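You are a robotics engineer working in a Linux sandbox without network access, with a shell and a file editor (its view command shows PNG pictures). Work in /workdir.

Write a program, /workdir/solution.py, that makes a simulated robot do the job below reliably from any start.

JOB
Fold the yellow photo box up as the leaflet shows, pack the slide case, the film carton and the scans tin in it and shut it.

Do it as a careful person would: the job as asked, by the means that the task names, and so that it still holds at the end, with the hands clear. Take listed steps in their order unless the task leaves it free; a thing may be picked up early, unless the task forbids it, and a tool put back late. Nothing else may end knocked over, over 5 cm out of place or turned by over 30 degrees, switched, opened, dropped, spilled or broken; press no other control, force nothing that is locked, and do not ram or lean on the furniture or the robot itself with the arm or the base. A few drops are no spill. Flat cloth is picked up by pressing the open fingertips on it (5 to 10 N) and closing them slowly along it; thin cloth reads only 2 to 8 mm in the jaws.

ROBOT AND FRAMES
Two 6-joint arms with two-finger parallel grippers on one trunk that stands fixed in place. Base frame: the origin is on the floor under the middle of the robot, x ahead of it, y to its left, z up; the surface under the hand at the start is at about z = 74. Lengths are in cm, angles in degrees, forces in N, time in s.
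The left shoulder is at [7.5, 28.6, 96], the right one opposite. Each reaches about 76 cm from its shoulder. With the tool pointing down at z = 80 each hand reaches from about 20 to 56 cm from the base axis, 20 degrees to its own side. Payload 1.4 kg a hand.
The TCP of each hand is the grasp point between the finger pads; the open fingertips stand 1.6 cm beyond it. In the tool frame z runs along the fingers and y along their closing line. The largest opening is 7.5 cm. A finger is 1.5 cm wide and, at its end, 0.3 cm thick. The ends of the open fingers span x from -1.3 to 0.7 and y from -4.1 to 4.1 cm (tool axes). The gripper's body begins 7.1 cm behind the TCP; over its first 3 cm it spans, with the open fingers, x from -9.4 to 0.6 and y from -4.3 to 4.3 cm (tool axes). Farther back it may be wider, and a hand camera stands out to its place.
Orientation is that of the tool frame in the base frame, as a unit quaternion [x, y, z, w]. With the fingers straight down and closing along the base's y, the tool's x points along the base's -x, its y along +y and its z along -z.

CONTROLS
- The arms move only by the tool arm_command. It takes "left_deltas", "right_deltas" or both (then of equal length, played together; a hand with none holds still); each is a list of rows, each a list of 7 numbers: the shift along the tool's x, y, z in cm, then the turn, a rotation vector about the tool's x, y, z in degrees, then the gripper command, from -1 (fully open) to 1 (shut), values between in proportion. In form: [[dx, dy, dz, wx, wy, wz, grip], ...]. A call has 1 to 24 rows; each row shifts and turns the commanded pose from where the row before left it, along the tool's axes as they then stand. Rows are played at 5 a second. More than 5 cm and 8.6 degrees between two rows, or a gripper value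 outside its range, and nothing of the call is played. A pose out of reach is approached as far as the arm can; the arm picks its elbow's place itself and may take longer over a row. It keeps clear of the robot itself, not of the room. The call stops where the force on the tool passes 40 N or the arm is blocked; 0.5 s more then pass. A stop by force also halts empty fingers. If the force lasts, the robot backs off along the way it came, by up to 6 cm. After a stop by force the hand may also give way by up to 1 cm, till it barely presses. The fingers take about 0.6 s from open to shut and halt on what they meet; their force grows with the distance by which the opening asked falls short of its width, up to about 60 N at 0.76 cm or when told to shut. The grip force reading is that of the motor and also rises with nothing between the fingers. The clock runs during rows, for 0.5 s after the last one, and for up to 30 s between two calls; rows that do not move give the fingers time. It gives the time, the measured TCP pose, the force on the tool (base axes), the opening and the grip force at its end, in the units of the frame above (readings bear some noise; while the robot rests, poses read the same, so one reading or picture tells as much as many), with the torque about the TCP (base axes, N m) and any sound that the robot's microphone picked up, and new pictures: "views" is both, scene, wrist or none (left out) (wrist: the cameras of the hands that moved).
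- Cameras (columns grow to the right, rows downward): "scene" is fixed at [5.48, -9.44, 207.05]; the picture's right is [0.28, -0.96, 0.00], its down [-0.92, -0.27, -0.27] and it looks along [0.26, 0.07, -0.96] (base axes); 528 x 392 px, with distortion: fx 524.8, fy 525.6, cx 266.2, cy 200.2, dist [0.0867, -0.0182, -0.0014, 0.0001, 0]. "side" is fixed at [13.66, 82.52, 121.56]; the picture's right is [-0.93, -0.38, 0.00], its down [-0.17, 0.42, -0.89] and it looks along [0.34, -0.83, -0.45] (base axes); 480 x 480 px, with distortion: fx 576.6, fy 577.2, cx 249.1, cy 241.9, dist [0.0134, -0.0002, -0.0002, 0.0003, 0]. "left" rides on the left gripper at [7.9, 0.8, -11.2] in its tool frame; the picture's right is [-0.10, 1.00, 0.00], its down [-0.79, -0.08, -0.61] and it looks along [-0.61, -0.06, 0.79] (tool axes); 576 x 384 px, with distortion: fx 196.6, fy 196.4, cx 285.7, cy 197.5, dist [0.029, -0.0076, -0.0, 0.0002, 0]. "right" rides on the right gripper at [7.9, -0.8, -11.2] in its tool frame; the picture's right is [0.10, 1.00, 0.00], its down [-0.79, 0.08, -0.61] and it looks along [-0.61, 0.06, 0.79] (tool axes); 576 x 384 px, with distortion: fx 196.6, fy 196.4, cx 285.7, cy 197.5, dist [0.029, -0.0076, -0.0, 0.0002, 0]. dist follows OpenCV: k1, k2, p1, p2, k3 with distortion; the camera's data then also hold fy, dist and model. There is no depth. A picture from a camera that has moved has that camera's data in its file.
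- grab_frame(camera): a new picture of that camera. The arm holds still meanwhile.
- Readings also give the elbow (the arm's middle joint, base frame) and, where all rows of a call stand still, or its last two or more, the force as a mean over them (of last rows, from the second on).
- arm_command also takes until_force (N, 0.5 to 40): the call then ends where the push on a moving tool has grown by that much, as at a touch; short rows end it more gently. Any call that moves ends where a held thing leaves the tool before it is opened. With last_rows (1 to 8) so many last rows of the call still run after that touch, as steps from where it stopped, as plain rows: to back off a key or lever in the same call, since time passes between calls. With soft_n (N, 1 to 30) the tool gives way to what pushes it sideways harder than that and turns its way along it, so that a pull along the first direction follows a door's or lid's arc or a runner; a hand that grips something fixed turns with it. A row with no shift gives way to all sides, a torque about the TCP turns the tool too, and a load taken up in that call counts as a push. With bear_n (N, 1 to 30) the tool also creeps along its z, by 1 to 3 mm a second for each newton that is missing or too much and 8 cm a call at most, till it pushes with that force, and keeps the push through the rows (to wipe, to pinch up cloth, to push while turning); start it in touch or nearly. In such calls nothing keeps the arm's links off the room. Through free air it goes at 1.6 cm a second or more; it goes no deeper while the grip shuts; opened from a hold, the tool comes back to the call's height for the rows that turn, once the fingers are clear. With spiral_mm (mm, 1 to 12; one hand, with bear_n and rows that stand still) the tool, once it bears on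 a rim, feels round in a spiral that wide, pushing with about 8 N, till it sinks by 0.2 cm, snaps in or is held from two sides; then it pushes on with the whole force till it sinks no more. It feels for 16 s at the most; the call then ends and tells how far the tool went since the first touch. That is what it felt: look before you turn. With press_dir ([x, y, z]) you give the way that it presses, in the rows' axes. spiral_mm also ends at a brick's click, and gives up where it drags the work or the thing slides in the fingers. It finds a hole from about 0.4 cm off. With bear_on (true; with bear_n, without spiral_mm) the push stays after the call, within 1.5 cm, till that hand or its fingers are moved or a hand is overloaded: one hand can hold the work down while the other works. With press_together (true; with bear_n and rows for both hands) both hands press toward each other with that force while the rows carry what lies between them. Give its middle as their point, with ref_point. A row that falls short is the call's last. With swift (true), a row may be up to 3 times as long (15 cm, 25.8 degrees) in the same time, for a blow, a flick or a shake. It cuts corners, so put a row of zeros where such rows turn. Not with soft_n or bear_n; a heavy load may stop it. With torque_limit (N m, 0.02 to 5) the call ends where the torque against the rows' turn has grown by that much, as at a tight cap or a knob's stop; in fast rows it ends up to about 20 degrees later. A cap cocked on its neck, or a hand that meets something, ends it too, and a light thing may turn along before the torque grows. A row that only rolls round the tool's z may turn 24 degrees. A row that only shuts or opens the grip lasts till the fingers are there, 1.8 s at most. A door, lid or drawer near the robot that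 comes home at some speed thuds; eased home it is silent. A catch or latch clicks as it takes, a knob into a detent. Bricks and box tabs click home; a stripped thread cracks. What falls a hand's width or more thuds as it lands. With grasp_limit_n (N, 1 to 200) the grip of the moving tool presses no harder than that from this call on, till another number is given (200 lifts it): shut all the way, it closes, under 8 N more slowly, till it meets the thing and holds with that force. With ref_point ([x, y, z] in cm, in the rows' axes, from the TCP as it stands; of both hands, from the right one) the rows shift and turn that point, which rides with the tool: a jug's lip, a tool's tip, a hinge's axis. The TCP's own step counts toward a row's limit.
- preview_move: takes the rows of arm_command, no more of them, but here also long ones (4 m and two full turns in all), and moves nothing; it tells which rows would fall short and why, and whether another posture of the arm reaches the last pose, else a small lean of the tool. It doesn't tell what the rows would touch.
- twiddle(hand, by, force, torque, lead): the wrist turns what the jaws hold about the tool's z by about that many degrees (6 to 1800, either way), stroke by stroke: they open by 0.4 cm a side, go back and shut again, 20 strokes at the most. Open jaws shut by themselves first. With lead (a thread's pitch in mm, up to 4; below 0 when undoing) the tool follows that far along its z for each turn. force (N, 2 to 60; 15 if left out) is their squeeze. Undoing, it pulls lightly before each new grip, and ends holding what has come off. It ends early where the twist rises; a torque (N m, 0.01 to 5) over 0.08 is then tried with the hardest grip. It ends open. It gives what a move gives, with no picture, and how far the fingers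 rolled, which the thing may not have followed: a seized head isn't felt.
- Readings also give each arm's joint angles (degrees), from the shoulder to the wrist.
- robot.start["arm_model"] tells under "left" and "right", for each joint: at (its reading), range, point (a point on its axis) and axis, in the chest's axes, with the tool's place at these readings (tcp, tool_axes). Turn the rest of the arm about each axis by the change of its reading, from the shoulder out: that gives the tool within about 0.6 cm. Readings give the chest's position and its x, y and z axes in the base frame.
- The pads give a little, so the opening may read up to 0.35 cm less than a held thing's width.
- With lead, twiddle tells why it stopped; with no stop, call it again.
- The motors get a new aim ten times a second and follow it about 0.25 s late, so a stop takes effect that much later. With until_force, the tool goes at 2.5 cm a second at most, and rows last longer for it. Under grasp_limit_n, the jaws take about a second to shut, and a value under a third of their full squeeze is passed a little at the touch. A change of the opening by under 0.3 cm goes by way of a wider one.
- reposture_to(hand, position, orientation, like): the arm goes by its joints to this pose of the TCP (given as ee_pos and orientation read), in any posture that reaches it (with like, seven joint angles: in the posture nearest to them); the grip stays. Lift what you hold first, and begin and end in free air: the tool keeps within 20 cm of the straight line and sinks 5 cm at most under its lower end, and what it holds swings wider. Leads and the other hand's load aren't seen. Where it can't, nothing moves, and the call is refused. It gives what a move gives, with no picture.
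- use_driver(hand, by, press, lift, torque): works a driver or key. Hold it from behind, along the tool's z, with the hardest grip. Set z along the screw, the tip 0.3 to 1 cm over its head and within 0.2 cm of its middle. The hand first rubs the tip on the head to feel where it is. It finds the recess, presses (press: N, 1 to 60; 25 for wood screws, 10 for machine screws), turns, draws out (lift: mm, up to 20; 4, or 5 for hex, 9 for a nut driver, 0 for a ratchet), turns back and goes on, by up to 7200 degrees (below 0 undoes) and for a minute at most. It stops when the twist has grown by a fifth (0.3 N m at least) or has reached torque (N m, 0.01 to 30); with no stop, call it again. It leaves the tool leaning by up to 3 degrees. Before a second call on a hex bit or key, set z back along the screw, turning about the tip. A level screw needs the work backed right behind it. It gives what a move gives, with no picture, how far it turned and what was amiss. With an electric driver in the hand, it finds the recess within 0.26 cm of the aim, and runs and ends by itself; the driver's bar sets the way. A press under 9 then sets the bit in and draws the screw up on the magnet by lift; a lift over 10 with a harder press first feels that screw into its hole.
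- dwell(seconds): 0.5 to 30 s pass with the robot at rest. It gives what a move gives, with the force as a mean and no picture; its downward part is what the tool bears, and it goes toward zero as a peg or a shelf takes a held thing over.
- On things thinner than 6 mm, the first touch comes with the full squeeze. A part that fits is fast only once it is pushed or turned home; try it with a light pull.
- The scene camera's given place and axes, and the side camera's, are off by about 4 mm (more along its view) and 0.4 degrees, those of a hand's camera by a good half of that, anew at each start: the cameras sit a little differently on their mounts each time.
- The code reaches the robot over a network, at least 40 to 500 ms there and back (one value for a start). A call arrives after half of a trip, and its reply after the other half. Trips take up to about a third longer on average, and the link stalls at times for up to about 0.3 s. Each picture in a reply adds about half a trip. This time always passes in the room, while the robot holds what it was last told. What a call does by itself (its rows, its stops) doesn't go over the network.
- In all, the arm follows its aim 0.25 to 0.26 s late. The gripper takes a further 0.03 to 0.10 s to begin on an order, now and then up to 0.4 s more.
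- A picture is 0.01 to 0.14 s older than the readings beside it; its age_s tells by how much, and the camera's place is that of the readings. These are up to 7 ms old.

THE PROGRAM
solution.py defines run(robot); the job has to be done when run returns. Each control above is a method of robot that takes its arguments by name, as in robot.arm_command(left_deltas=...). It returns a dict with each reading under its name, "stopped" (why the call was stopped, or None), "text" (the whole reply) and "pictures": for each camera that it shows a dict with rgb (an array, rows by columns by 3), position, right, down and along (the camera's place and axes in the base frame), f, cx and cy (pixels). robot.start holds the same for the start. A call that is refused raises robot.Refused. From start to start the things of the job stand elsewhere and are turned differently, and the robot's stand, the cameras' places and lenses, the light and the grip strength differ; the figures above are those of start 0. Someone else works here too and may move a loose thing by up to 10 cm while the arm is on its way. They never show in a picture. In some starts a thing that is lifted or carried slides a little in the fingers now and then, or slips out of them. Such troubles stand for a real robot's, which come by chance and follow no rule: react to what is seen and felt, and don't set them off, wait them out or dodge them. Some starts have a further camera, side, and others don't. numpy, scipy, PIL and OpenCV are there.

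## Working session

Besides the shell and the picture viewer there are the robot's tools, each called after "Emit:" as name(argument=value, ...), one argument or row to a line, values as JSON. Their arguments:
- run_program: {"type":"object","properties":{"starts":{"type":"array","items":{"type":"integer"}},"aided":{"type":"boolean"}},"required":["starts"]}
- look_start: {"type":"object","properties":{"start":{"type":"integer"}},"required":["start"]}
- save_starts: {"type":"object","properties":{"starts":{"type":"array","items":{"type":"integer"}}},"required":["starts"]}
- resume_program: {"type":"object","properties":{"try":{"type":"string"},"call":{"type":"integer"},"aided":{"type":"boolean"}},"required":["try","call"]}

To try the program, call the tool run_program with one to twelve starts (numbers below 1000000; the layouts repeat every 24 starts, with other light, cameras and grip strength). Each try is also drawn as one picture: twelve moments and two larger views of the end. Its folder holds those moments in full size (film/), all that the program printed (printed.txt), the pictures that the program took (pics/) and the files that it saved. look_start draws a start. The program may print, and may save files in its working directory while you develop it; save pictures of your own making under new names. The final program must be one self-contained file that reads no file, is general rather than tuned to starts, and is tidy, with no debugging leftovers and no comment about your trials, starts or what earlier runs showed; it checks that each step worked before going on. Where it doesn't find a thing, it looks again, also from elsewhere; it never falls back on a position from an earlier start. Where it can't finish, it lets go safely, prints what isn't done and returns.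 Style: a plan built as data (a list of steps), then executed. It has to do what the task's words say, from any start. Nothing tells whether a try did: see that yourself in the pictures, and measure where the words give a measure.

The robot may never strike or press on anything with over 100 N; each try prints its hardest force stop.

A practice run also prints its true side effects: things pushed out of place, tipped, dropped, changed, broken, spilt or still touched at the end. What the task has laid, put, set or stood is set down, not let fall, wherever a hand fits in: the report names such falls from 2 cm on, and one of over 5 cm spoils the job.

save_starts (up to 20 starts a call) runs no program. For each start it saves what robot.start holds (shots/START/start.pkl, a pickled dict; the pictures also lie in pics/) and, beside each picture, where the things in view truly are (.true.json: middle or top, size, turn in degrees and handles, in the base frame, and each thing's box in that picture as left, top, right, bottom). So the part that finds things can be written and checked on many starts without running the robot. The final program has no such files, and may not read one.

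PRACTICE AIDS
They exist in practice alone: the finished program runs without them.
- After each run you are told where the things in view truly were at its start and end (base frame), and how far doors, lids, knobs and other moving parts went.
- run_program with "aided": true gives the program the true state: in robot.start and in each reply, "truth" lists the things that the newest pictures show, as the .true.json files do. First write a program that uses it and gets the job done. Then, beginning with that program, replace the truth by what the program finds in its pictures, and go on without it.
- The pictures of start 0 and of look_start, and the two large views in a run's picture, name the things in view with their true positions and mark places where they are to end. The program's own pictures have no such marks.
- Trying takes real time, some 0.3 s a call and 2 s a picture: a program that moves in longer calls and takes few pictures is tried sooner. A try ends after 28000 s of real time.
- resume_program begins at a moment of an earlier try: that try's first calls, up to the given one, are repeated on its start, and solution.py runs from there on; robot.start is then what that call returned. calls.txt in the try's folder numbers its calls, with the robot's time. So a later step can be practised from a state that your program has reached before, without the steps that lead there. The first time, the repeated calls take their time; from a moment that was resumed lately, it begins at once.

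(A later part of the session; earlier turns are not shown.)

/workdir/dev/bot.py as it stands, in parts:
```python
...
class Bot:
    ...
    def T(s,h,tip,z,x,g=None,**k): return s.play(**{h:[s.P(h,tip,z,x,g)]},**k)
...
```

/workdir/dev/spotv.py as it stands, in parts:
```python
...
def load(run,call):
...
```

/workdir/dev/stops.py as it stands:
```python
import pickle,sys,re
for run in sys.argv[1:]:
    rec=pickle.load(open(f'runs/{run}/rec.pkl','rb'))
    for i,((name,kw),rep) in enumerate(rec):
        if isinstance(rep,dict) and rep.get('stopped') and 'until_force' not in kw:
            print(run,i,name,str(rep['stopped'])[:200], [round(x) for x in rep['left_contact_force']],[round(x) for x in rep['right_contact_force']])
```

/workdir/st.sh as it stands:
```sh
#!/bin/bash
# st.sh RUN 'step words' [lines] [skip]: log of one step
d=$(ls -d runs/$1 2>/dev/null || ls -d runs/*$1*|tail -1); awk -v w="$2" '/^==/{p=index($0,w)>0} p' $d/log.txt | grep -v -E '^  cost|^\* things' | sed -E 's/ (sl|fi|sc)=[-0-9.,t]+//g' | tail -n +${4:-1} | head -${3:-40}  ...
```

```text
truly, at the start (base frame, cm): yellow photo box middle [43.2, 7.8, 74.1], turned -19.0 degrees; slide case middle [55.5, -15.4, 75.1], turned 57.0 degrees; yellow photo box inside top [43.3, 8.0, 74.3], turned -19.0 degrees; film carton middle [42.4, -25.9, 75.9], turned -18.0 degrees; scans tin middle [32.9, -29.0, 74.9], turned 31.0 degrees; yellow photo box left front ear middle [29.2, 1.7, 74.1], turned to -0.0 degrees (shut 90.0, open 0.0); yellow photo box left side middle [32.5, 11.5, 74.1], turned to -0.0 degrees (shut 90.0, open 0.0); yellow photo box front wall middle [39.9, -2.0, 74.1], turned to -0.0 degrees (shut 90.0, open 0.0); yellow photo box wall top middle [38.9, -4.8, 74.1], turned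 to -0.0 degrees (shut 90.0, open 0.0); yellow photo box inner wall middle [38.0, -7.6, 74.1], turned to -0.0 degrees (shut 90.0, open 0.0); yellow photo box left back ear middle [35.8, 21.2, 74.1], turned to 0.0 degrees (shut 90.0, open 0.0); yellow photo box back wall middle [46.5, 17.6, 74.1], turned to -0.0 degrees (shut 90.0, open 0.0); yellow photo box right front ear middle [50.6, -5.5, 74.1], turned to -0.0 degrees (shut 90.0, open 0.0); yellow photo box right side middle [53.9, 4.2, 74.1], turned to -0.0 degrees (shut 90.0, open 0.0); yellow photo box left lid wing middle [40.1, 30.5, 74.1], turned to 0.0 degrees (shut 90.0, open 0.0); yellow photo box right back ear middle [57.2, 13.9, 74.1], turned to 0.0 degrees (shut 90.0, open 0.0)
truly, at the end (base frame, cm): yellow photo box middle [36.6, 5.3, 74.1], turned 7.0 degrees; slide case middle [33.0, 5.3, 75.4], turned 97.0 degrees; yellow photo box inside top [36.6, 5.4, 74.3], turned 7.0 degrees; film carton middle [39.4, 9.8, 76.2], turned 3.0 degrees; scans tin middle [40.4, 3.5, 75.2], turned 128.0 degrees; yellow photo box left back ear middle [30.1, 11.9, 76.8], turned to 89.6 degrees (shut 90.0, open 0.0); yellow photo box back wall middle [35.7, 13.0, 76.8], turned to 88.1 degrees (shut 90.0, open 0.0); yellow photo box right back ear middle [41.4, 13.2, 76.8], turned to 89.5 degrees (shut 90.0, open 0.0); yellow photo box lid middle [36.5, 5.9, 79.1], turned to 94.5 degrees (shut 90.0, open 0.0); yellow photo box left lid wing middle [28.4, 4.7, 77.1], turned to 89.7 degrees (shut 90.0, open 0.0); yellow photo box left side middle [28.0, 4.2, 76.8], turned to 89.7 degrees (shut 90.0, open 0.0)
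truly, parts that move: yellow photo box left front ear turns from 90 (shut) to 0 (open) degrees: -0 at the start, -23.5 to 171.8 on the way, 89.6 at the end; yellow photo box left side turns from 90 (shut) to 0 (open) degrees: -0 at the start, -0 to 144.7 on the way, 89.7 at the end; yellow photo box front wall turns from 90 (shut) to 0 (open) degrees: -0 at the start, -0.5 to 93.1 on the way, 89.5 at the end; yellow photo box wall top turns from 90 (shut) to 0 (open) degrees: -0 at the start, -0.9 to 92.1 on the way, 86.5 at the end; yellow photo box inner wall turns from 90 (shut) to 0 (open) degrees: -0 at the start, -0.1 to 107.6 on the way, 92.7 at the end; yellow photo box left back ear turns from 90 (shut) to 0 (open) degrees: 0 at the start, -23.5 to 167.4 on the way, 89.6 at the end; yellow photo box back wall turns from 90 (shut) to 0 (open) degrees: -0 at the start, -1 to 90.5 on the way, 88.1 at the end; yellow photo box right front ear turns from 90 (shut) to 0 (open) degrees: -0 at the start, -17.4 to 165.3 on the way, 89.6 at the end
The box is folded, packed and shut.

start 125: the program ran to its end; ended at 923 s after 473 calls; force stops 0; side effects: none; picture: runs/059_start125/film.png
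truly, at the start (base frame, cm): yellow photo box middle [41.3, 11.0, 74.1], turned -24.0 degrees; slide case middle [32.2, -14.4, 75.1], turned 19.0 degrees; yellow photo box inside top [41.4, 11.1, 74.3], turned -24.0 degrees; film carton middle [49.3, -25.3, 75.9], turned 8.0 degrees; scans tin middle [39.1, -34.0, 74.9], turned 122.0 degrees; yellow photo box left front ear middle [26.8, 6.3, 74.1], turned to -0.0 degrees (shut 90.0, open 0.0); yellow photo box front wall middle [37.1, 1.5, 74.1], turned to -0.0 degrees (shut 90.0, open 0.0); yellow photo box left side middle [31.0, 15.6, 74.1], turned to -0.0 degrees (shut 90.0, open 0.0); yellow photo box wall top middle [35.8, -1.2, 74.1], turned to -0.0 degrees (shut 90.0, open 0.0); yellow photo box inner wall middle [34.6, -3.9, 74.1], turned to -0.0 degrees (shut 90.0, open 0.0); yellow photo box left back ear middle [35.3, 25.0, 74.1], turned to 0.0 degrees (shut 90.0, open 0.0); yellow photo box back wall middle [45.6, 20.4, 74.1], turned to -0.0 degrees (shut 90.0, open 0.0); yellow photo box right front ear middle [47.4, -3.1, 74.1], turned to -0.0 degrees (shut 90.0, open 0.0); yellow photo box right side middle [51.6, 6.3, 74.1], turned to -0.0 degrees (shut 90.0, open 0.0); yellow photo box right back ear middle [55.9, 15.6, 74.1], turned to 0.0 degrees (shut 90.0, open 0.0); yellow photo box left lid wing middle [40.5, 33.8, 74.1], turned to 0.0 degrees (shut 90.0, open 0.0)
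truly, at the end (base frame, cm): yellow photo box middle [36.2, 3.3, 74.1], turned 9.0 degrees; slide case middle [33.0, 2.7, 75.4], turned 100.0 degrees; yellow photo box inside top [36.1, 3.5, 74.3], turned 9.0 degrees; film carton middle [39.1, 7.4, 76.2], turned 8.0 degrees; scans tin middle [40.8, 1.2, 75.2], turned 132.0 degrees; yellow photo box back wall middle [34.9, 11.0, 76.8], turned to 88.1 degrees (shut 90.0, open 0.0); yellow photo box left back ear middle [29.4, 9.5, 76.8], turned to 92.5 degrees (shut 90.0, open 0.0); yellow photo box right back ear middle [40.7, 11.4, 76.8], turned to 90.6 degrees (shut 90.0, open 0.0); yellow photo box left front ear middle [31.7, -4.9, 76.8], turned to 89.6 degrees (shut 90.0, open 0.0); yellow photo box wall top middle [37.3, -4.0, 79.5], turned to 79.9 degrees (shut 90.0, open 0.0); yellow photo box lid middle [36.1, 4.0, 79.1], turned to 94.6 degrees (shut 90.0, open 0.0); yellow photo box front wall middle [37.4, -4.3, 76.8], turned to 89.6 degrees (shut 90.0, open 0.0); yellow photo box inner wall middle [37.3, -3.6, 77.0], turned to 99.2 degrees (shut 90.0, open 0.0); yellow photo box left lid wing middle [28.1, 2.5, 77.1], turned to 92.5 degrees (shut 90.0, open 0.0)
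truly, parts that move: yellow photo box left front ear turns from 90 (shut) to 0 (open) degrees: -0 at the start, -27.7 to 172 on the way, 89.6 at the end; yellow photo box front wall turns from 90 (shut) to 0 (open) degrees: -0 at the start, -0.2 to 90.6 on the way, 89.6 at the end; yellow photo box left side turns from 90 (shut) to 0 (open) degrees: -0 at the start, -0 to 146.2 on the way, 89.8 at the end; yellow photo box wall top turns from 90 (shut) to 0 (open) degrees: -0 at the start, -0.7 to 80.8 on the way, 79.9 at the end; yellow photo box inner wall turns from 90 (shut) to 0 (open) degrees: -0 at the start, -0 to 124.9 on the way, 99.2 at the end; yellow photo box left back ear turns from 90 (shut) to 0 (open) degrees: 0 at the start, -27.7 to 170.6 on the way, 92.5 at the end; yellow photo box back wall turns from 90 (shut) to 0 (open) degrees: -0 at the start, -1.2 to 90.6 on the way, 88.1 at the end; yellow photo box right front ear turns from 90 (shut) to 0 (open) degrees: -0 at the start, -6.3 to 171.6 on the way, 89.6 at the end
The box is folded, packed and shut.

start 129: the program ran to its end; ended at 897 s after 482 calls; force stops 1, the hardest at 40 N; side effects: none; picture: runs/059_start129/film.png
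truly, at the start (base frame, cm): yellow photo box middle [42.8, 5.9, 74.1], turned -11.0 degrees; slide case middle [33.7, -19.0, 75.1], turned -135.0 degrees; yellow photo box inside top [42.8, 6.1, 74.3], turned -11.0 degrees; film carton middle [52.1, -31.5, 75.9], turned 178.0 degrees; scans tin middle [42.9, -29.9, 74.9], turned 93.0 degrees; yellow photo box left side middle [31.7, 8.2, 74.1], turned to -0.0 degrees (shut 90.0, open 0.0); yellow photo box left front ear middle [29.6, -1.9, 74.1], turned to -0.0 degrees (shut 90.0, open 0.0); yellow photo box inner wall middle [39.5, -10.0, 74.1], turned to -0.0 degrees (shut 90.0, open 0.0); yellow photo box wall top middle [40.1, -7.1, 74.1], turned to -0.0 degrees (shut 90.0, open 0.0); yellow photo box front wall middle [40.7, -4.2, 74.1], turned to -0.0 degrees (shut 90.0, open 0.0); yellow photo box left back ear middle [33.7, 18.2, 74.1], turned to 0.0 degrees (shut 90.0, open 0.0); yellow photo box back wall middle [44.8, 16.1, 74.1], turned to -0.0 degrees (shut 90.0, open 0.0); yellow photo box right front ear middle [51.8, -6.4, 74.1], turned to -0.0 degrees (shut 90.0, open 0.0); yellow photo box left lid wing middle [36.8, 28.0, 74.1], turned to 0.0 degrees (shut 90.0, open 0.0); yellow photo box right side middle [53.9, 3.7, 74.1], turned to -0.0 degrees (shut 90.0, open 0.0); yellow photo box lid middle [46.8, 25.7, 74.1], turned to 0.0 degrees (shut 90.0, open 0.0)
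truly, at the end (base frame, cm): yellow photo box middle [39.2, 3.8, 74.1], turned 4.0 degrees; slide case middle [35.5, 4.2, 75.4], turned -86.0 degrees; yellow photo box inside top [39.2, 4.0, 74.3], turned 4.0 degrees; film carton middle [42.5, 7.5, 76.2], turned -177.0 degrees; scans tin middle [43.0, 2.0, 75.2], turned -114.0 degrees; yellow photo box left back ear middle [33.0, 10.7, 76.8], turned to 90.1 degrees (shut 90.0, open 0.0); yellow photo box back wall middle [38.7, 11.5, 76.8], turned to 87.8 degrees (shut 90.0, open 0.0); yellow photo box right back ear middle [44.4, 11.5, 76.8], turned to 89.7 degrees (shut 90.0, open 0.0); yellow photo box left lid wing middle [31.1, 3.7, 77.1], turned to 91.7 degrees (shut 90.0, open 0.0); yellow photo box lid middle [39.2, 4.5, 79.1], turned to 94.8 degrees (shut 90.0, open 0.0); yellow photo box left side middle [30.6, 3.2, 76.8], turned to 89.7 degrees (shut 90.0, open 0.0)
truly, parts that move: yellow photo box left side turns from 90 (shut) to 0 (open) degrees: -0 at the start, -0 to 146.8 on the way, 89.7 at the end; yellow photo box left front ear turns from 90 (shut) to 0 (open) degrees: -0 at the start, -27.9 to 171.9 on the way, 89.6 at the end; yellow photo box inner wall turns from 90 (shut) to 0 (open) degrees: -0 at the start, -0.1 to 109.5 on the way, 98.2 at the end; yellow photo box wall top turns from 90 (shut) to 0 (open) degrees: -0 at the start, -0.6 to 87.5 on the way, 80.9 at the end; yellow photo box front wall turns from 90 (shut) to 0 (open) degrees: -0 at the start, -0.3 to 90.6 on the way, 89.5 at the end; yellow photo box left back ear turns from 90 (shut) to 0 (open) degrees: 0 at the start, -27.9 to 170.1 on the way, 90.1 at the end; yellow photo box back wall turns from 90 (shut)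 to 0 (open) degrees: -0 at the start, -1.2 to 90.6 on the way, 87.8 at the end; yellow photo box right front ear turns from 90 (shut) to 0 (open) degrees: -0 at the start, -25.1 to 167.8 on the way, 89.6 at the end
The box is folded, packed and shut.

start 132: the program ran to its end; ended at 1027 s after 478 calls; force stops 1, the hardest at 41 N; side effects: none; picture: runs/059_start132/film.png
truly, at the start (base frame, cm): yellow photo box middle [41.0, 11.7, 74.1], turned -12.0 degrees; slide case middle [27.7, -18.0, 75.1], turned 83.0 degrees; yellow photo box inside top [41.1, 11.9, 74.3], turned -12.0 degrees; film carton middle [46.0, -22.9, 75.9], turned -20.0 degrees; scans tin middle [53.9, -10.2, 74.9], turned -138.0 degrees; yellow photo box left side middle [30.0, 14.1, 74.1], turned to -0.0 degrees (shut 90.0, open 0.0); yellow photo box left front ear middle [27.8, 4.1, 74.1], turned to -0.0 degrees (shut 90.0, open 0.0); yellow photo box front wall middle [38.9, 1.6, 74.1], turned to -0.0 degrees (shut 90.0, open 0.0); yellow photo box left back ear middle [32.1, 24.1, 74.1], turned to 0.0 degrees (shut 90.0, open 0.0); yellow photo box wall top middle [38.3, -1.3, 74.1], turned to -0.0 degrees (shut 90.0, open 0.0); yellow photo box back wall middle [43.2, 21.8, 74.1], turned to -0.0 degrees (shut 90.0, open 0.0); yellow photo box inner wall middle [37.6, -4.2, 74.1], turned to -0.0 degrees (shut 90.0, open 0.0); yellow photo box right side middle [52.1, 9.4, 74.1], turned to -0.0 degrees (shut 90.0, open 0.0); yellow photo box right front ear middle [49.9, -0.6, 74.1], turned to -0.0 degrees (shut 90.0, open 0.0); yellow photo box left lid wing middle [35.3, 33.9, 74.1], turned to 0.0 degrees (shut 90.0, open 0.0); yellow photo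 box right back ear middle [54.2, 19.4, 74.1], turned to 0.0 degrees (shut 90.0, open 0.0)
truly, at the end (base frame, cm): yellow photo box middle [36.5, 5.3, 74.1], turned 8.0 degrees; slide case middle [32.7, 5.2, 75.4], turned -80.0 degrees; yellow photo box inside top [36.5, 5.5, 74.3], turned 8.0 degrees; film carton middle [39.4, 9.3, 76.2], turned 8.0 degrees; scans tin middle [40.7, 3.2, 75.2], turned 109.0 degrees; yellow photo box left back ear middle [29.8, 11.7, 76.8], turned to 91.9 degrees (shut 90.0, open 0.0); yellow photo box back wall middle [35.4, 13.0, 76.8], turned to 89.0 degrees (shut 90.0, open 0.0); yellow photo box right back ear middle [41.1, 13.4, 76.8], turned to 89.5 degrees (shut 90.0, open 0.0); yellow photo box lid middle [36.4, 5.9, 79.1], turned to 93.6 degrees (shut 90.0, open 0.0); yellow photo box left lid wing middle [28.4, 4.6, 77.1], turned to 91.4 degrees (shut 90.0, open 0.0); yellow photo box left side middle [27.9, 4.1, 76.8], turned to 89.7 degrees (shut 90.0, open 0.0)
truly, parts that move: yellow photo box left side turns from 90 (shut) to 0 (open) degrees: -0 at the start, -0 to 144.1 on the way, 89.7 at the end; yellow photo box left front ear turns from 90 (shut) to 0 (open) degrees: -0 at the start, -22 to 171.9 on the way, 89.6 at the end; yellow photo box front wall turns from 90 (shut) to 0 (open) degrees: -0 at the start, -0.2 to 91.5 on the way, 89.5 at the end; yellow photo box left back ear turns from 90 (shut) to 0 (open) degrees: 0 at the start, -22 to 168.3 on the way, 91.9 at the end; yellow photo box wall top turns from 90 (shut) to 0 (open) degrees: -0 at the start, -0.9 to 85.9 on the way, 85.4 at the end; yellow photo box back wall turns from 90 (shut) to 0 (open) degrees: -0 at the start, -0.9 to 90.5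 on the way, 89 at the end; yellow photo box inner wall turns from 90 (shut) to 0 (open) degrees: -0 at the start, -0.1 to 115.3 on the way, 93.8 at the end; yellow photo box right side turns from 90 (shut) to 0 (open) degrees: -0 at the start, -0 to 146.1 on the way, 89.6 at the end
The box is folded, packed and shut.

start 134: the program ran to its end; ended at 1076 s after 509 calls; force stops 1, the hardest at 40 N; side effects: none; picture: runs/059_start134/film.png
truly, at the start (base frame, cm): yellow photo box middle [35.3, 20.9, 74.1], turned 19.0 degrees; slide case middle [37.1, -9.5, 75.1], turned 15.0 degrees; yellow photo box inside top [35.3, 21.1, 74.3], turned 19.0 degrees; film carton middle [28.4, -6.2, 75.9], turned -72.0 degrees; scans tin middle [29.6, -21.6, 74.9], turned 98.0 degrees; yellow photo box left front ear middle [28.0, 7.6, 74.1], turned to -0.0 degrees (shut 90.0, open 0.0); yellow photo box front wall middle [38.7, 11.2, 74.1], turned to -0.0 degrees (shut 90.0, open 0.0); yellow photo box left side middle [24.6, 17.3, 74.1], turned to -0.0 degrees (shut 90.0, open 0.0); yellow photo box back wall middle [32.0, 30.7, 74.1], turned to -0.0 degrees (shut 90.0, open 0.0); yellow photo box wall top middle [39.6, 8.3, 74.1], turned to -0.0 degrees (shut 90.0, open 0.0); yellow photo box right side middle [46.0, 24.6, 74.1], turned to -0.0 degrees (shut 90.0, open 0.0); yellow photo box inner wall middle [40.6, 5.6, 74.1], turned to -0.0 degrees (shut 90.0, open 0.0); yellow photo box left back ear middle [21.3, 27.0, 74.1], turned to 0.0 degrees (shut 90.0, open 0.0); yellow photo box right front ear middle [49.3, 14.9, 74.1], turned to -0.0 degrees (shut 90.0, open 0.0); yellow photo box right back ear middle [42.7, 34.3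, 74.1], turned to 0.0 degrees (shut 90.0, open 0.0); yellow photo box lid middle [28.8, 40.0, 74.1], turned to 0.0 degrees (shut 90.0, open 0.0)
truly, at the end (base frame, cm): yellow photo box middle [36.2, 7.1, 74.1], turned 5.0 degrees; slide case middle [33.0, 6.9, 75.4], turned 95.0 degrees; yellow photo box inside top [36.2, 7.3, 74.3], turned 5.0 degrees; film carton middle [39.6, 10.8, 76.2], turned -175.0 degrees; scans tin middle [40.0, 4.7, 75.2], turned 133.0 degrees; yellow photo box left back ear middle [29.9, 13.9, 76.8], turned to 89.5 degrees (shut 90.0, open 0.0); yellow photo box back wall middle [35.6, 14.8, 76.8], turned to 87.9 degrees (shut 90.0, open 0.0); yellow photo box right back ear middle [41.3, 14.9, 76.8], turned to 89.5 degrees (shut 90.0, open 0.0); yellow photo box lid middle [36.2, 7.8, 79.1], turned to 94.7 degrees (shut 90.0, open 0.0); yellow photo box left lid wing middle [28.1, 6.9, 77.1], turned to 92.8 degrees (shut 90.0, open 0.0); yellow photo box left side middle [27.6, 6.4, 76.8], turned to 89.7 degrees (shut 90.0, open 0.0); yellow photo box right lid wing middle [44.2, 8.2, 77.1], turned to 95.3 degrees (shut 90.0, open 0.0); yellow photo box right side middle [44.9, 7.8, 76.8], turned to 89.7 degrees (shut 90.0, open 0.0)
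truly, parts that move: yellow photo box left front ear turns from 90 (shut) to 0 (open) degrees: -0 at the start, -19.2 to 172 on the way, 89.6 at the end; yellow photo box front wall turns from 90 (shut) to 0 (open) degrees: -0 at the start, -0.3 to 90.6 on the way, 89.5 at the end; yellow photo box left side turns from 90 (shut) to 0 (open) degrees: -0 at the start, -0 to 143.1 on the way, 89.7 at the end; yellow photo box back wall turns from 90 (shut) to 0 (open) degrees: -0 at the start, -1.2 to 90.6 on the way, 87.9 at the end; yellow photo box wall top turns from 90 (shut) to 0 (open) degrees: -0 at the start, -0.9 to 80.9 on the way, 80.3 at the end; yellow photo box right side turns from 90 (shut) to 0 (open) degrees: -0 at the start, -0 to 146 on the way, 89.7 at the end; yellow photo box inner wall turns from 90 (shut) to 0 (open) degrees: -0 at the start, -0 to 123.9 on the way, 98.9 at the end; yellow photo box left back ear turns from 90 (shut) to 0 (open) degrees: 0 at the start, -19.1 to 171.1 on the way, 89.5 at the end
The box is folded, packed and shut.

start 135: the program ran to its end; ended at 1053 s after 528 calls; force stops 0; side effects: none; picture: runs/059_start135/film.png
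truly, at the start (base frame, cm): yellow photo box middle [47.6, 1.8, 74.1], turned 12.0 degrees; slide case middle [53.4, -30.3, 75.1], turned 19.0 degrees; yellow photo box inside top [47.5, 1.9, 74.3], turned 12.0 degrees; film carton middle [63.5, -15.6, 75.9], turned 60.0 degrees; scans tin middle [39.5, -24.8, 74.9], turned 152.0 degrees; yellow photo box left side middle [36.5, -0.6, 74.1], turned to -0.0 degrees (shut 90.0, open 0.0); yellow photo box left back ear middle [34.4, 9.4, 74.1], turned to 0.0 degrees (shut 90.0, open 0.0); yellow photo box left front ear middle [38.6, -10.6, 74.1], turned to -0.0 degrees (shut 90.0, open 0.0); yellow photo box left lid wing middle [33.3, 19.6, 74.1], turned to 0.0 degrees (shut 90.0, open 0.0); yellow photo box back wall middle [45.4, 11.9, 74.1], turned to -0.0 degrees (shut 90.0, open 0.0); yellow photo box inner wall middle [51.0, -14.1, 74.1], turned to -0.0 degrees (shut 90.0, open 0.0); yellow photo box wall top middle [50.3, -11.3, 74.1], turned to -0.0 degrees (shut 90.0, open 0.0); yellow photo box front wall middle [49.7, -8.3, 74.1], turned to -0.0 degrees (shut 90.0, open 0.0); yellow photo box lid middle [43.4, 21.4, 74.1], turned to 0.0 degrees (shut 90.0, open 0.0); yellow photo box right side middle [58.6, 4.1, 74.1], turned to -0.0 degrees (shut 90.0, open 0.0); yellow photo box right back ear middle [56.5, 14.1, 74.1], turned to 0.0 degrees (shut 90.0, open 0.0)
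truly, at the end (base frame, cm): yellow photo box middle [41.6, 4.9, 74.1], turned -2.0 degrees; slide case middle [38.2, 4.9, 75.4], turned 89.0 degrees; yellow photo box inside top [41.6, 5.0, 74.3], turned -2.0 degrees; film carton middle [45.2, 8.1, 76.2], turned -2.0 degrees; scans tin middle [45.5, 2.3, 75.2], turned -30.0 degrees; yellow photo box left back ear middle [36.0, 12.4, 76.8], turned to 89.5 degrees (shut 90.0, open 0.0); yellow photo box back wall middle [41.8, 12.6, 76.8], turned to 88.4 degrees (shut 90.0, open 0.0); yellow photo box left lid wing middle [33.4, 5.5, 77.1], turned to 91.0 degrees (shut 90.0, open 0.0); yellow photo box right back ear middle [47.5, 12.0, 76.8], turned to 89.5 degrees (shut 90.0, open 0.0); yellow photo box left side middle [32.9, 5.1, 76.8], turned to 89.7 degrees (shut 90.0, open 0.0); yellow photo box lid middle [41.6, 5.5, 79.1], turned to 94.2 degrees (shut 90.0, open 0.0)
truly, parts that move: yellow photo box left side turns from 90 (shut) to 0 (open) degrees: -0 at the start, -0 to 140.1 on the way, 89.7 at the end; yellow photo box left back ear turns from 90 (shut) to 0 (open) degrees: 0 at the start, -9.4 to 159.9 on the way, 89.5 at the end; yellow photo box left front ear turns from 90 (shut) to 0 (open) degrees: -0 at the start, -9.4 to 172 on the way, 89.6 at the end; yellow photo box left lid wing turns from 90 (shut) to 0 (open) degrees: 0 at the start, 0 to 160.6 on the way, 91 at the end; yellow photo box back wall turns from 90 (shut) to 0 (open) degrees: -0 at the start, -2.1 to 90.5 on the way, 88.4 at the end; yellow photo box inner wall turns from 90 (shut) to 0 (open) degrees: -0 at the start, -0.1 to 110 on the way, 92.5 at the end; yellow photo box wall top turns from 90 (shut) to 0 (open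) degrees: -0 at the start, -0.5 to 91.8 on the way, 86.7 at the end; yellow photo box front wall turns from 90 (shut) to 0 (open) degrees: -0 at the start, -0.2 to 90.7 on the way, 89.5 at the end
The box is folded, packed and shut.

start 136: the program ran to its end; ended at 915 s after 513 calls; force stops 2, the hardest at 41 N; side effects: none; picture: runs/059_start136/film.png
truly, at the start (base frame, cm): yellow photo box middle [39.2, 21.5, 74.1], turned 17.0 degrees; slide case middle [53.7, -16.7, 75.1], turned -8.0 degrees; yellow photo box inside top [39.2, 21.6, 74.3], turned 17.0 degrees; film carton middle [54.4, -0.7, 75.9], turned 60.0 degrees; scans tin middle [35.3, -4.1, 74.9], turned 85.0 degrees; yellow photo box left side middle [28.4, 18.2, 74.1], turned to -0.0 degrees (shut 90.0, open 0.0); yellow photo box left front ear middle [31.4, 8.4, 74.1], turned to -0.0 degrees (shut 90.0, open 0.0); yellow photo box inner wall middle [43.9, 5.9, 74.1], turned to -0.0 degrees (shut 90.0, open 0.0); yellow photo box left back ear middle [25.4, 28.0, 74.1], turned to 0.0 degrees (shut 90.0, open 0.0); yellow photo box front wall middle [42.2, 11.6, 74.1], turned to -0.0 degrees (shut 90.0, open 0.0); yellow photo box wall top middle [43.1, 8.7, 74.1], turned to -0.0 degrees (shut 90.0, open 0.0); yellow photo box back wall middle [36.2, 31.4, 74.1], turned to -0.0 degrees (shut 90.0, open 0.0); yellow photo box right side middle [50.0, 24.8, 74.1], turned to -0.0 degrees (shut 90.0, open 0.0); yellow photo box left lid wing middle [23.5, 38.1, 74.1], turned to 0.0 degrees (shut 90.0, open 0.0); yellow photo box right front ear middle [53.0, 15.0, 74.1], turned to -0.0 degrees (shut 90.0, open 0.0); yellow photo box lid middle [33.3, 40.7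, 74.1], turned to 0.0 degrees (shut 90.0, open 0.0)
truly, at the end (base frame, cm): yellow photo box middle [34.7, 10.8, 74.1], turned 9.0 degrees; slide case middle [31.6, 10.6, 75.4], turned 99.0 degrees; yellow photo box inside top [34.7, 11.0, 74.3], turned 9.0 degrees; film carton middle [37.4, 14.6, 76.2], turned 9.0 degrees; scans tin middle [39.0, 8.7, 75.2], turned -175.0 degrees; yellow photo box back wall middle [33.5, 18.4, 76.8], turned to 88.5 degrees (shut 90.0, open 0.0); yellow photo box left back ear middle [27.9, 17.0, 76.8], turned to 92.2 degrees (shut 90.0, open 0.0); yellow photo box right back ear middle [39.2, 19.0, 76.8], turned to 89.5 degrees (shut 90.0, open 0.0); yellow photo box lid middle [34.6, 11.4, 79.1], turned to 94.1 degrees (shut 90.0, open 0.0); yellow photo box left lid wing middle [26.6, 9.9, 77.1], turned to 91.5 degrees (shut 90.0, open 0.0); yellow photo box left side middle [26.2, 9.4, 76.8], turned to 89.8 degrees (shut 90.0, open 0.0); yellow photo box right lid wing middle [42.5, 12.5, 77.1], turned to 97.0 degrees (shut 90.0, open 0.0); yellow photo box right side middle [43.3, 12.2, 76.8], turned to 89.6 degrees (shut 90.0, open 0.0); yellow photo box wall top middle [35.9, 3.5, 79.5], turned to 81.4 degrees (shut 90.0, open 0.0); yellow photo box lid flap middle [35.8, 4.3, 76.6], turned to 85.8 degrees (shut 90.0, open 0.0)
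truly, parts that move: yellow photo box left side turns from 90 (shut) to 0 (open) degrees: -0 at the start, -0 to 139.9 on the way, 89.8 at the end; yellow photo box left front ear turns from 90 (shut) to 0 (open) degrees: -0 at the start, -7 to 172 on the way, 89.6 at the end; yellow photo box inner wall turns from 90 (shut) to 0 (open) degrees: -0 at the start, -0.1 to 125.2 on the way, 97.7 at the end; yellow photo box left back ear turns from 90 (shut) to 0 (open) degrees: 0 at the start, -7.1 to 171.5 on the way, 92.2 at the end; yellow photo box front wall turns from 90 (shut) to 0 (open) degrees: -0 at the start, -0.4 to 90.7 on the way, 89.5 at the end; yellow photo box wall top turns from 90 (shut) to 0 (open) degrees: -0 at the start, -0.7 to 82.1 on the way, 81.4 at the end; yellow photo box back wall turns from 90 (shut) to 0 (open) degrees: -0 at the start, -1.2 to 90.6 on the way, 88.5 at the end; yellow photo box right side turns from 90 (shut) to 0 (open) degrees: -0 at the start, -0 to 143.4 on the way, 89.6 at the end
The box is folded, packed and shut.

start 138: the program ran to its end; ended at 1212 s after 660 calls; force stops 0; side effects: none; picture: runs/059_start138/film.png
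truly, at the start (base frame, cm): yellow photo box middle [40.5, 17.7, 74.1], turned 36.0 degrees; slide case middle [43.7, -16.5, 75.1], turned 167.0 degrees; yellow photo box inside top [40.4, 17.9, 74.3], turned 36.0 degrees; film carton middle [56.8, 0.4, 75.9], turned -1.0 degrees; scans tin middle [54.5, -15.1, 74.9], turned 2.0 degrees; yellow photo box back wall middle [34.4, 26.1, 74.1], turned to -0.0 degrees (shut 90.0, open 0.0); yellow photo box left back ear middle [25.3, 19.4, 74.1], turned to 0.0 degrees (shut 90.0, open 0.0); yellow photo box left side middle [31.4, 11.1, 74.1], turned to -0.0 degrees (shut 90.0, open 0.0); yellow photo box lid middle [28.7, 34.0, 74.1], turned to -0.0 degrees (shut 90.0, open 0.0); yellow photo box right back ear middle [43.6, 32.7, 74.1], turned to 0.0 degrees (shut 90.0, open 0.0); yellow photo box right side middle [49.7, 24.4, 74.1], turned to -0.0 degrees (shut 90.0, open 0.0); yellow photo box left lid wing middle [20.2, 28.3, 74.1], turned to 0.0 degrees (shut 90.0, open 0.0); yellow photo box front wall middle [46.6, 9.4, 74.1], turned to -0.0 degrees (shut 90.0, open 0.0); yellow photo box left front ear middle [37.4, 2.8, 74.1], turned to -0.0 degrees (shut 90.0, open 0.0); yellow photo box wall top middle [48.3, 7.0, 74.1], turned to -0.0 degrees (shut 90.0, open 0.0); yellow photo box right lid wing middle [36.8, 40.3, 74.1], turned to 0.0 degrees (shut 90.0, open 0.0)
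truly, at the end (base frame, cm): yellow photo box middle [36.9, 3.6, 74.1], turned 2.0 degrees; slide case middle [40.6, 4.0, 75.4], turned 92.0 degrees; yellow photo box inside top [36.9, 3.7, 74.3], turned 2.0 degrees; film carton middle [33.2, 7.0, 76.2], turned 2.0 degrees; scans tin middle [33.6, 0.7, 75.2], turned 35.0 degrees; yellow photo box left back ear middle [30.9, 10.7, 76.8], turned to 89.7 degrees (shut 90.0, open 0.0); yellow photo box back wall middle [36.6, 11.3, 76.8], turned to 87.8 degrees (shut 90.0, open 0.0); yellow photo box right back ear middle [42.3, 11.1, 76.8], turned to 89.5 degrees (shut 90.0, open 0.0); yellow photo box left front ear middle [31.5, -4.0, 76.8], turned to 89.6 degrees (shut 90.0, open 0.0); yellow photo box left lid wing middle [28.7, 3.7, 77.1], turned to 91.8 degrees (shut 90.0, open 0.0); yellow photo box lid middle [36.9, 4.3, 79.2], turned to 94.4 degrees (shut 90.0, open 0.0); yellow photo box wall top middle [37.2, -3.8, 79.5], turned to 88.6 degrees (shut 90.0, open 0.0); yellow photo box left side middle [28.2, 3.2, 76.8], turned to 89.7 degrees (shut 90.0, open 0.0); yellow photo box front wall middle [37.2, -4.1, 76.8], turned to 89.5 degrees (shut 90.0, open 0.0)
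truly, parts that move: yellow photo box back wall turns from 90 (shut) to 0 (open) degrees: -0 at the start, -1.4 to 90.5 on the way, 87.8 at the end; yellow photo box left back ear turns from 90 (shut) to 0 (open) degrees: 0 at the start, -22 to 170.3 on the way, 89.7 at the end; yellow photo box left side turns from 90 (shut) to 0 (open) degrees: -0 at the start, -0 to 144.1 on the way, 89.7 at the end; yellow photo box lid turns from 90 (shut) to 0 (open) degrees: -0 at the start, -1.3 to 94.9 on the way, 94.4 at the end; yellow photo box right back ear turns from 90 (shut) to 0 (open) degrees: 0 at the start, -26.6 to 157.3 on the way, 89.5 at the end; yellow photo box right side turns from 90 (shut) to 0 (open) degrees: -0 at the start, -0 to 145.8 on the way, 90.8 at the end; yellow photo box left lid wing turns from 90 (shut) to 0 (open) degrees: 0 at the start, 0 to 159.6 on the way, 91.8 at the end; yellow photo box front wall turns from 90 (shut) to 0 (open) degrees: -0 at the start, -0.5 to 90.6 on the way, 89.5 at the end
The box is folded, packed and shut.

start 141: the program ran to its end; ended at 845 s after 458 calls; force stops 2, the hardest at 43 N; side effects: none; picture: runs/059_start141/film.png
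truly, at the start (base frame, cm): yellow photo box middle [35.6, 9.2, 74.1], turned 19.0 degrees; slide case middle [28.1, -32.3, 75.1], turned -27.0 degrees; yellow photo box inside top [35.5, 9.4, 74.3], turned 19.0 degrees; film carton middle [49.0, -25.3, 75.9], turned -38.0 degrees; scans tin middle [33.6, -20.2, 74.9], turned 90.0 degrees; yellow photo box left side middle [24.9, 5.6, 74.1], turned to -0.0 degrees (shut 90.0, open 0.0); yellow photo box left front ear middle [28.2, -4.1, 74.1], turned to -0.0 degrees (shut 90.0, open 0.0); yellow photo box left back ear middle [21.6, 15.3, 74.1], turned to 0.0 degrees (shut 90.0, open 0.0); yellow photo box front wall middle [38.9, -0.5, 74.1], turned to -0.0 degrees (shut 90.0, open 0.0); yellow photo box back wall middle [32.2, 19.0, 74.1], turned to -0.0 degrees (shut 90.0, open 0.0); yellow photo box wall top middle [39.9, -3.3, 74.1], turned to -0.0 degrees (shut 90.0, open 0.0); yellow photo box inner wall middle [40.9, -6.1, 74.1], turned to -0.0 degrees (shut 90.0, open 0.0); yellow photo box right side middle [46.3, 12.9, 74.1], turned to -0.0 degrees (shut 90.0, open 0.0); yellow photo box left lid wing middle [19.3, 25.3, 74.1], turned to 0.0 degrees (shut 90.0, open 0.0); yellow photo box right front ear middle [49.6, 3.2, 74.1], turned to -0.0 degrees (shut 90.0, open 0.0); yellow photo box lid middle [29.1, 28.3, 74.1], turned to 0.0 degrees (shut 90.0, open 0.0)
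truly, at the end (base frame, cm): yellow photo box middle [39.0, 6.4, 74.1], turned 4.0 degrees; slide case middle [35.4, 6.6, 75.4], turned 95.0 degrees; yellow photo box inside top [39.0, 6.5, 74.3], turned 4.0 degrees; film carton middle [42.3, 10.1, 76.2], turned 4.0 degrees; scans tin middle [42.9, 4.1, 75.2], turned 94.0 degrees; yellow photo box left back ear middle [32.8, 13.3, 76.8], turned to 89.8 degrees (shut 90.0, open 0.0); yellow photo box back wall middle [38.4, 14.1, 76.8], turned to 88.2 degrees (shut 90.0, open 0.0); yellow photo box right back ear middle [44.2, 14.1, 76.8], turned to 89.5 degrees (shut 90.0, open 0.0); yellow photo box left lid wing middle [30.8, 6.2, 77.1], turned to 91.0 degrees (shut 90.0, open 0.0); yellow photo box lid middle [38.9, 7.0, 79.1], turned to 94.4 degrees (shut 90.0, open 0.0); yellow photo box left side middle [30.3, 5.7, 76.8], turned to 89.7 degrees (shut 90.0, open 0.0)
truly, parts that move: yellow photo box left side turns from 90 (shut) to 0 (open) degrees: -0 at the start, -0 to 146.9 on the way, 89.7 at the end; yellow photo box left front ear turns from 90 (shut) to 0 (open) degrees: -0 at the start, -27.9 to 172 on the way, 89.6 at the end; yellow photo box left back ear turns from 90 (shut) to 0 (open) degrees: 0 at the start, -27.9 to 172 on the way, 89.8 at the end; yellow photo box front wall turns from 90 (shut) to 0 (open) degrees: -0 at the start, -0.5 to 92.5 on the way, 89.5 at the end; yellow photo box back wall turns from 90 (shut) to 0 (open) degrees: -0 at the start, -1.1 to 90.5 on the way, 88.2 at the end; yellow photo box wall top turns from 90 (shut) to 0 (open) degrees: -0 at the start, -1.3 to 96.8 on the way, 90.1 at the end; yellow photo box inner wall turns from 90 (shut) to 0 (open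) degrees: -0 at the start, -0 to 109.5 on the way, 89.1 at the end; yellow photo box right side turns from 90 (shut) to 0 (open) degrees: -0 at the start, -0 to 149 on the way, 89.7 at the end
The box is folded, packed and shut.
```

```bash
cd /workdir; grep -h RECOVER runs/059*/log.txt | sort | uniq -c; for r in runs/059_start*; do echo $r $(grep '^\* decide' $r/log.txt | tail -2 | cut -c14-40) ; done; python3 dev/stops.py runs/059_start115 runs/059_start141 runs/059_start136 runs/059_start129 runs/059_start132 runs/059_start134 2>&1 | cut -c1-220 | head -40; cat > /tmp/end.py <<'E'
import pickle,sys
for d in sys.argv[1:]:
    rec=pickle.load(open(d+'/rec.pkl','rb')); T={}
    for c,r in rec:
        t=r.get('truth') or []
        if isinstance(t,dict): t=t['things']
        T.update({x['name'].replace('yellow photo box ',''):x for x in t})
    print(d[5:],' '.join(f"{''.join(w[0] for w in n.split())}={x['now']:.0f}" for n,x in sorted(T.items()) if 'now' in x))
E
python3 /tmp/end.py runs/059_start*
```

```text
      1 * RECOVER ['the film carton slipped out of the jaws']
      1 * RECOVER ['the lid does not stay shut']
      1 * RECOVER ['the slide case does not lie well in the box']
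runs/059_start100 BW=88 LID=90 FLAP=88 BW=88 LID=92 FLAP=88
runs/059_start115 BW=88 LID=90 FLAP=88 BW=87 LID=93 FLAP=87
runs/059_start120 BW=87 LID=90 FLAP=88 BW=87 LID=92 FLAP=88
runs/059_start121 BW=88 LID=91 FLAP=88 BW=87 LID=93 FLAP=88
runs/059_start125 BW=88 LID=90 FLAP=88 BW=87 LID=93 FLAP=88
runs/059_start129 BW=87 LID=90 FLAP=88 BW=87 LID=92 FLAP=88
runs/059_start132 BW=92 LID=85 FLAP=75 BW=87 LID=92 FLAP=87
runs/059_start134 BW=87 LID=92 FLAP=88 BW=87 LID=93 FLAP=88
runs/059_start135 BW=87 LID=95 FLAP=88 BW=87 LID=93 FLAP=88
runs/059_start136 BW=88 LID=90 FLAP=88 BW=87 LID=93 FLAP=88
runs/059_start138 BW=89 LID=99 FLAP=66 BW=87 LID=94 FLAP=88
runs/059_start141 BW=87 LID=91 FLAP=88 BW=87 LID=93 FLAP=88
Traceback (most recent call last):
  File "/workdir/dev/stops.py", line 3, in <module>
    rec=pickle.load(open(f'runs/{run}/rec.pkl','rb'))
                    ~~~~^^^^^^^^^^^^^^^^^^^^^^^^^^^^
FileNotFoundError: [Errno 2] No such file or directory: 'runs/runs/059_start115/rec.pkl'
059_start100 bw=89 fw=90 iw=102 lbe=90 lfe=90 llw=92 ls=90 l=94 lf=86 rbe=90 rfe=90 rlw=94 rs=90 wt=77
059_start115 bw=88 fw=90 iw=98 lbe=93 lfe=90 llw=92 ls=90 l=94 lf=85 rbe=90 rfe=90 rlw=97 rs=90 wt=81
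059_start120 bw=88 fw=90 iw=100 lbe=92 lfe=90 llw=92 ls=90 l=94 lf=86 rbe=90 rfe=90 rlw=96 rs=90 wt=79
059_start121 bw=88 fw=90 iw=93 lbe=90 lfe=90 llw=90 ls=90 l=94 lf=85 rbe=90 rfe=90 rlw=97 rs=90 wt=86
059_start125 bw=88 fw=90 iw=99 lbe=92 lfe=90 llw=92 ls=90 l=95 lf=85 rbe=91 rfe=90 rlw=100 rs=90 wt=80
059_start129 bw=88 fw=90 iw=98 lbe=90 lfe=90 llw=92 ls=90 l=95 lf=85 rbe=90 rfe=90 rlw=96 rs=90 wt=81
059_start132 bw=89 fw=90 iw=94 lbe=92 lfe=90 llw=91 ls=90 l=94 lf=86 rbe=90 rfe=90 rlw=96 rs=90 wt=85
059_start134 bw=88 fw=90 iw=99 lbe=90 lfe=90 llw=93 ls=90 l=95 lf=85 rbe=90 rfe=90 rlw=95 rs=90 wt=80
059_start135 bw=88 fw=90 iw=92 lbe=90 lfe=90 llw=91 ls=90 l=94 lf=86 rbe=90 rfe=90 rlw=88 rs=90 wt=87
059_start136 bw=88 fw=90 iw=98 lbe=92 lfe=90 llw=92 ls=90 l=94 lf=86 rbe=90 rfe=90 rlw=97 rs=90 wt=81
059_start138 bw=88 fw=90 iw=91 lbe=90 lfe=90 llw=92 ls=90 l=94 lf=85 rbe=90 rfe=90 rlw=95 rs=91 wt=89
059_start141 bw=88 fw=90 iw=89 lbe=90 lfe=90 llw=91 ls=90 l=94 lf=85 rbe=90 rfe=90 rlw=96 rs=90 wt=90
```

View /workdir/runs/059_start100/film.png

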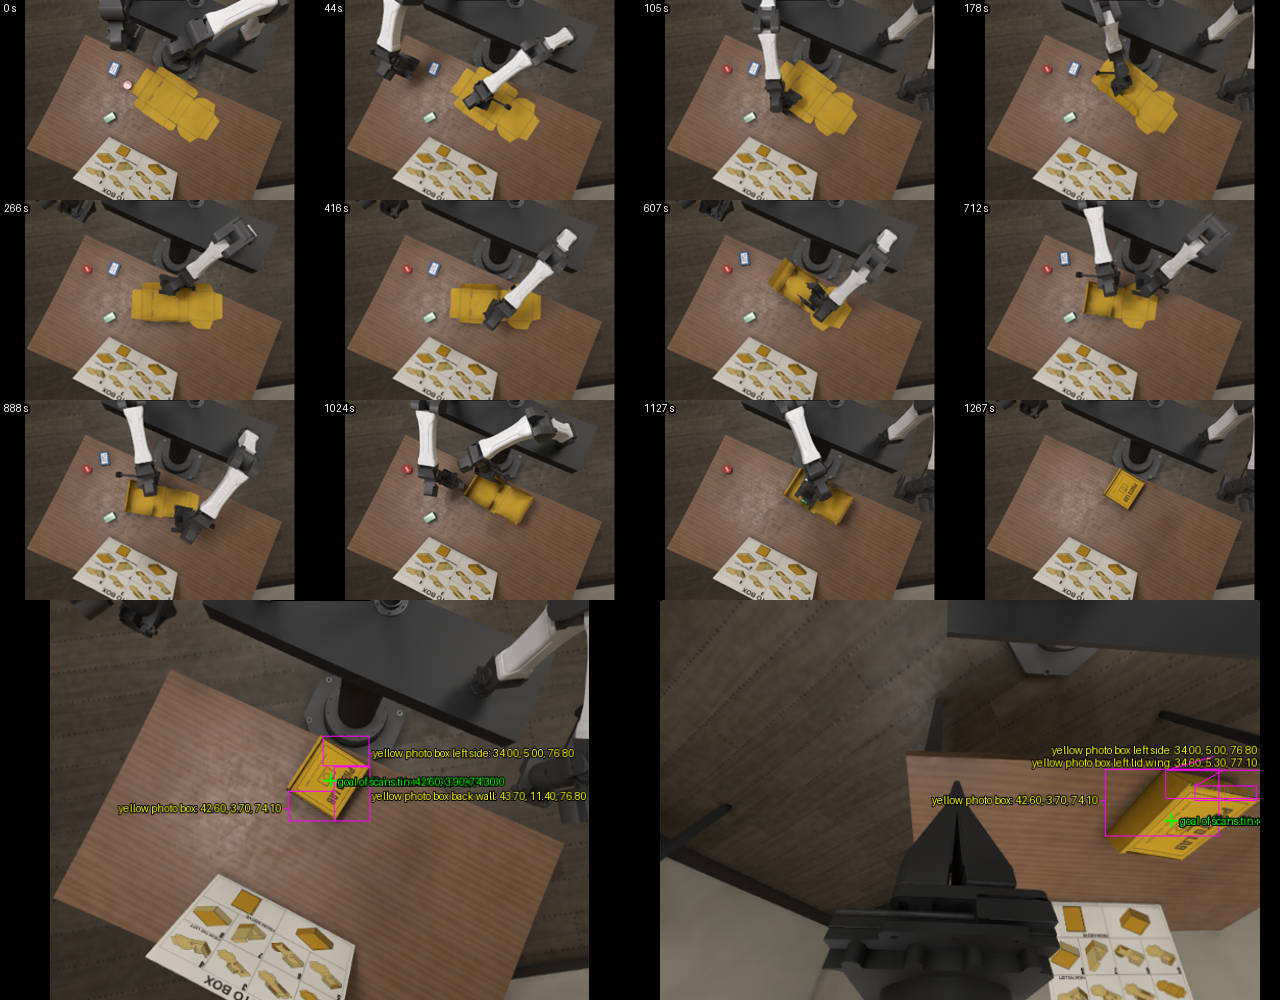

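```bash
cd /workdir; python3 dev/stops.py 059_start115 059_start141 059_start136 059_start129 059_start132 059_start134 2>&1 | cut -c1-200 | head -30; grep -l RECOVER runs/059*/log.txt; W=150 ./st.sh 059_start138 'pack the slide' 140 | grep '^\*\|^=='; W=150 ./st.sh 059_start138 'shut the lid' 140 | grep '^\*\|^=='
```

```text
059_start115 34 arm_command stopped in row 11 (left hand): the force on the tool passed its limit at 48 N (the readings are from after the stop); the commanded pose is now the measured one [-4, 2, 9] 
059_start115 269 arm_command stopped in row 2 (right hand): the held thing left the tool; the commanded pose is now the measured one [1, 1, -1] [0, 0, 0]
059_start115 275 arm_command stopped in row 4 (right hand): the held thing left the tool; the commanded pose is now the measured one [0, -1, 1] [2, 2, 3]
059_start115 341 arm_command stopped in row 10 (left hand): the force on the tool passed its limit at 51 N (the readings are from after the stop); the commanded pose is now the measured one [0, 1, 3] 
059_start141 229 arm_command stopped in row 2 (right hand): the force on the tool passed its limit at 40 N (the readings are from after the stop); the commanded pose is now the measured one [0, 0, 0] 
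059_start141 233 arm_command stopped in row 6 (right hand): the held thing left the tool; the commanded pose is now the measured one [0, 1, 0] [3, 2, 8]
059_start141 308 arm_command stopped in row 11 (left hand): the force on the tool passed its limit at 43 N (the readings are from after the stop); the commanded pose is now the measured one [-1, 1, 7]
059_start136 267 arm_command stopped in row 4 (right hand): the held thing left the tool; the commanded pose is now the measured one [0, 0, -1] [2, 2, 4]
059_start136 339 arm_command stopped in row 8 (left hand): the force on the tool passed its limit at 40 N (the readings are from after the stop); the commanded pose is now the measured one [0, 0, 5] [
059_start136 356 arm_command stopped in row 11 (left hand): the force on the tool passed its limit at 41 N (the readings are from after the stop); the commanded pose is now the measured one [1, 1, 3] 
059_start129 326 arm_command stopped in row 15 (left hand): the arm was blocked; the commanded pose is now the measured one [-2, 0, 9] [-1, 0, 1]
059_start129 336 arm_command stopped in row 11 (left hand): the force on the tool passed its limit at 40 N (the readings are from after the stop); the commanded pose is now the measured one [-2, 2, 7]
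059_start132 331 arm_command stopped in row 11 (left hand): the force on the tool passed its limit at 41 N (the readings are from after the stop); the commanded pose is now the measured one [2, 1, 5] 
059_start134 24 arm_command stopped in row 7 (left hand): the force on the tool passed its limit at 40 N (the readings are from after the stop); the commanded pose is now the measured one [-1, 0, 3] [
059_start134 299 arm_command stopped in row 5 (right hand): the held thing left the tool; the commanded pose is now the measured one [0, 0, 1] [2, 4, 3]
runs/059_start100/log.txt
runs/059_start138/log.txt
== pack the slide case call 455 t=776 LS=89 RS=89 LFE=90 RFE=90 LBE=93 RBE=86 FW=90 WT=89 IW=90 BW=37 FLAP=55 LW=92 RW=96
* pack slide case None None None None
* aside slide case left [54.0 16.0 90.0] 4.8 tilt 16 skew 0
* spot sl[29.6 44.3 0.0]e[-0.2 0.1 1.0] fi[60.6 -21.4 1.4]e[0.3 0.1 0.4] sc[54.7 -15.2 0.0]e[0.2 -0.1 -2.0]
* spot sl[54.0 15.8 90.0]e[0.2 -0.1 0.0] fi[60.6 -21.4 1.4]e[0.3 0.1 0.4] sc[54.7 -15.2 0.0]e[0.2 -0.1 -2.0]
* pack slide case left [-3.6 0.3 90.0] 8.8 tilt 16 skew 0
* spot sl[54.0 15.9 90.0]e[0.2 -0.0 0.0] fi[60.6 -21.4 1.4]e[0.3 0.1 0.4] sc[54.7 -15.2 0.0]e[0.2 -0.1 -2.0]
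* spot sl[54.2 16.2 90.0]e[0.2 0.1 1.0] fi[60.6 -21.4 1.4]e[0.3 0.1 0.4] sc[54.7 -15.2 0.0]e[0.2 -0.1 -2.0]
* pack slide case left [3.6 0.3 -90.0] 8.8 tilt 0 skew 0
* spot sl[54.3 16.2 90.0]e[0.3 0.1 1.0] fi[60.6 -21.4 1.4]e[0.3 0.1 0.4] sc[54.7 -15.2 0.0]e[0.2 -0.1 -2.0]
* spot sl[54.2 16.1 90.0]e[0.2 -0.0 0.0] fi[60.6 -21.4 1.4]e[0.3 0.1 0.4] sc[54.7 -15.2 0.0]e[0.2 -0.1 -2.0]
* pack slide case left [-3.6 0.3 -90.0] 8.8 tilt 0 skew 0
* spot sl[54.2 16.0 90.0]e[0.2 -0.1 0.0] fi[60.6 -21.4 1.4]e[0.3 0.1 0.4] sc[54.7 -15.2 0.0]e[0.2 -0.1 -2.0]
* spot sl[54.4 15.9 90.0]e[0.2 0.0 0.0] fi[60.6 -21.4 1.4]e[0.3 0.1 0.4] sc[54.7 -15.2 0.0]e[0.2 -0.1 -2.0]
* pack slide case left [-3.6 0.3 90.0] 8.8 tilt 32 skew 0
* spot sl[54.5 15.9 90.0]e[0.3 0.0 0.0] fi[60.6 -21.4 1.4]e[0.3 0.1 0.4] sc[54.7 -15.2 0.0]e[0.2 -0.1 -2.0]
* spot sl[54.7 15.9 90.0]e[0.3 0.0 1.0] fi[60.6 -21.4 1.4]e[0.3 0.1 0.4] sc[54.7 -15.2 0.0]e[0.2 -0.1 -2.0]
* RECOVER ['the slide case does not lie well in the box']
* place [37 4 0] 3s
* carried [36.7 3.6 2.7]
* pack slide case left [3.6 0.3 -270.0] 8.8 tilt 0 skew 0
* spot sl[54.7 16.1 -90.0]e[0.3 0.2 1.0] fi[60.9 -21.5 1.4]e[0.6 -0.0 0.4] sc[55.0 -15.3 0.0]e[0.5 -0.2 -2.0]
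* spot sl[40.3 3.8 -268.8]e[-0.2 -0.3 -0.8] fi[60.9 -21.5 1.4]e[0.6 -0.0 0.4] sc[55.0 -15.3 0.0]e[0.5 -0.2 -2.0]
== shut the lid call 600 t=1054 LS=89 RS=91 LFE=90 RFE=90 LBE=87 RBE=87 FW=90 WT=89 IW=90 BW=37 FLAP=55 LW=92 RW=96
* ajar lift 0.06
* decide True BW=89 LID=91 FLAP=88 
* decide True BW=90 LID=91 FLAP=50 
* RECOVER ['the lid does not stay shut']
* decide True BW=89 LID=99 FLAP=66 
* decide True BW=87 LID=94 FLAP=88 
```

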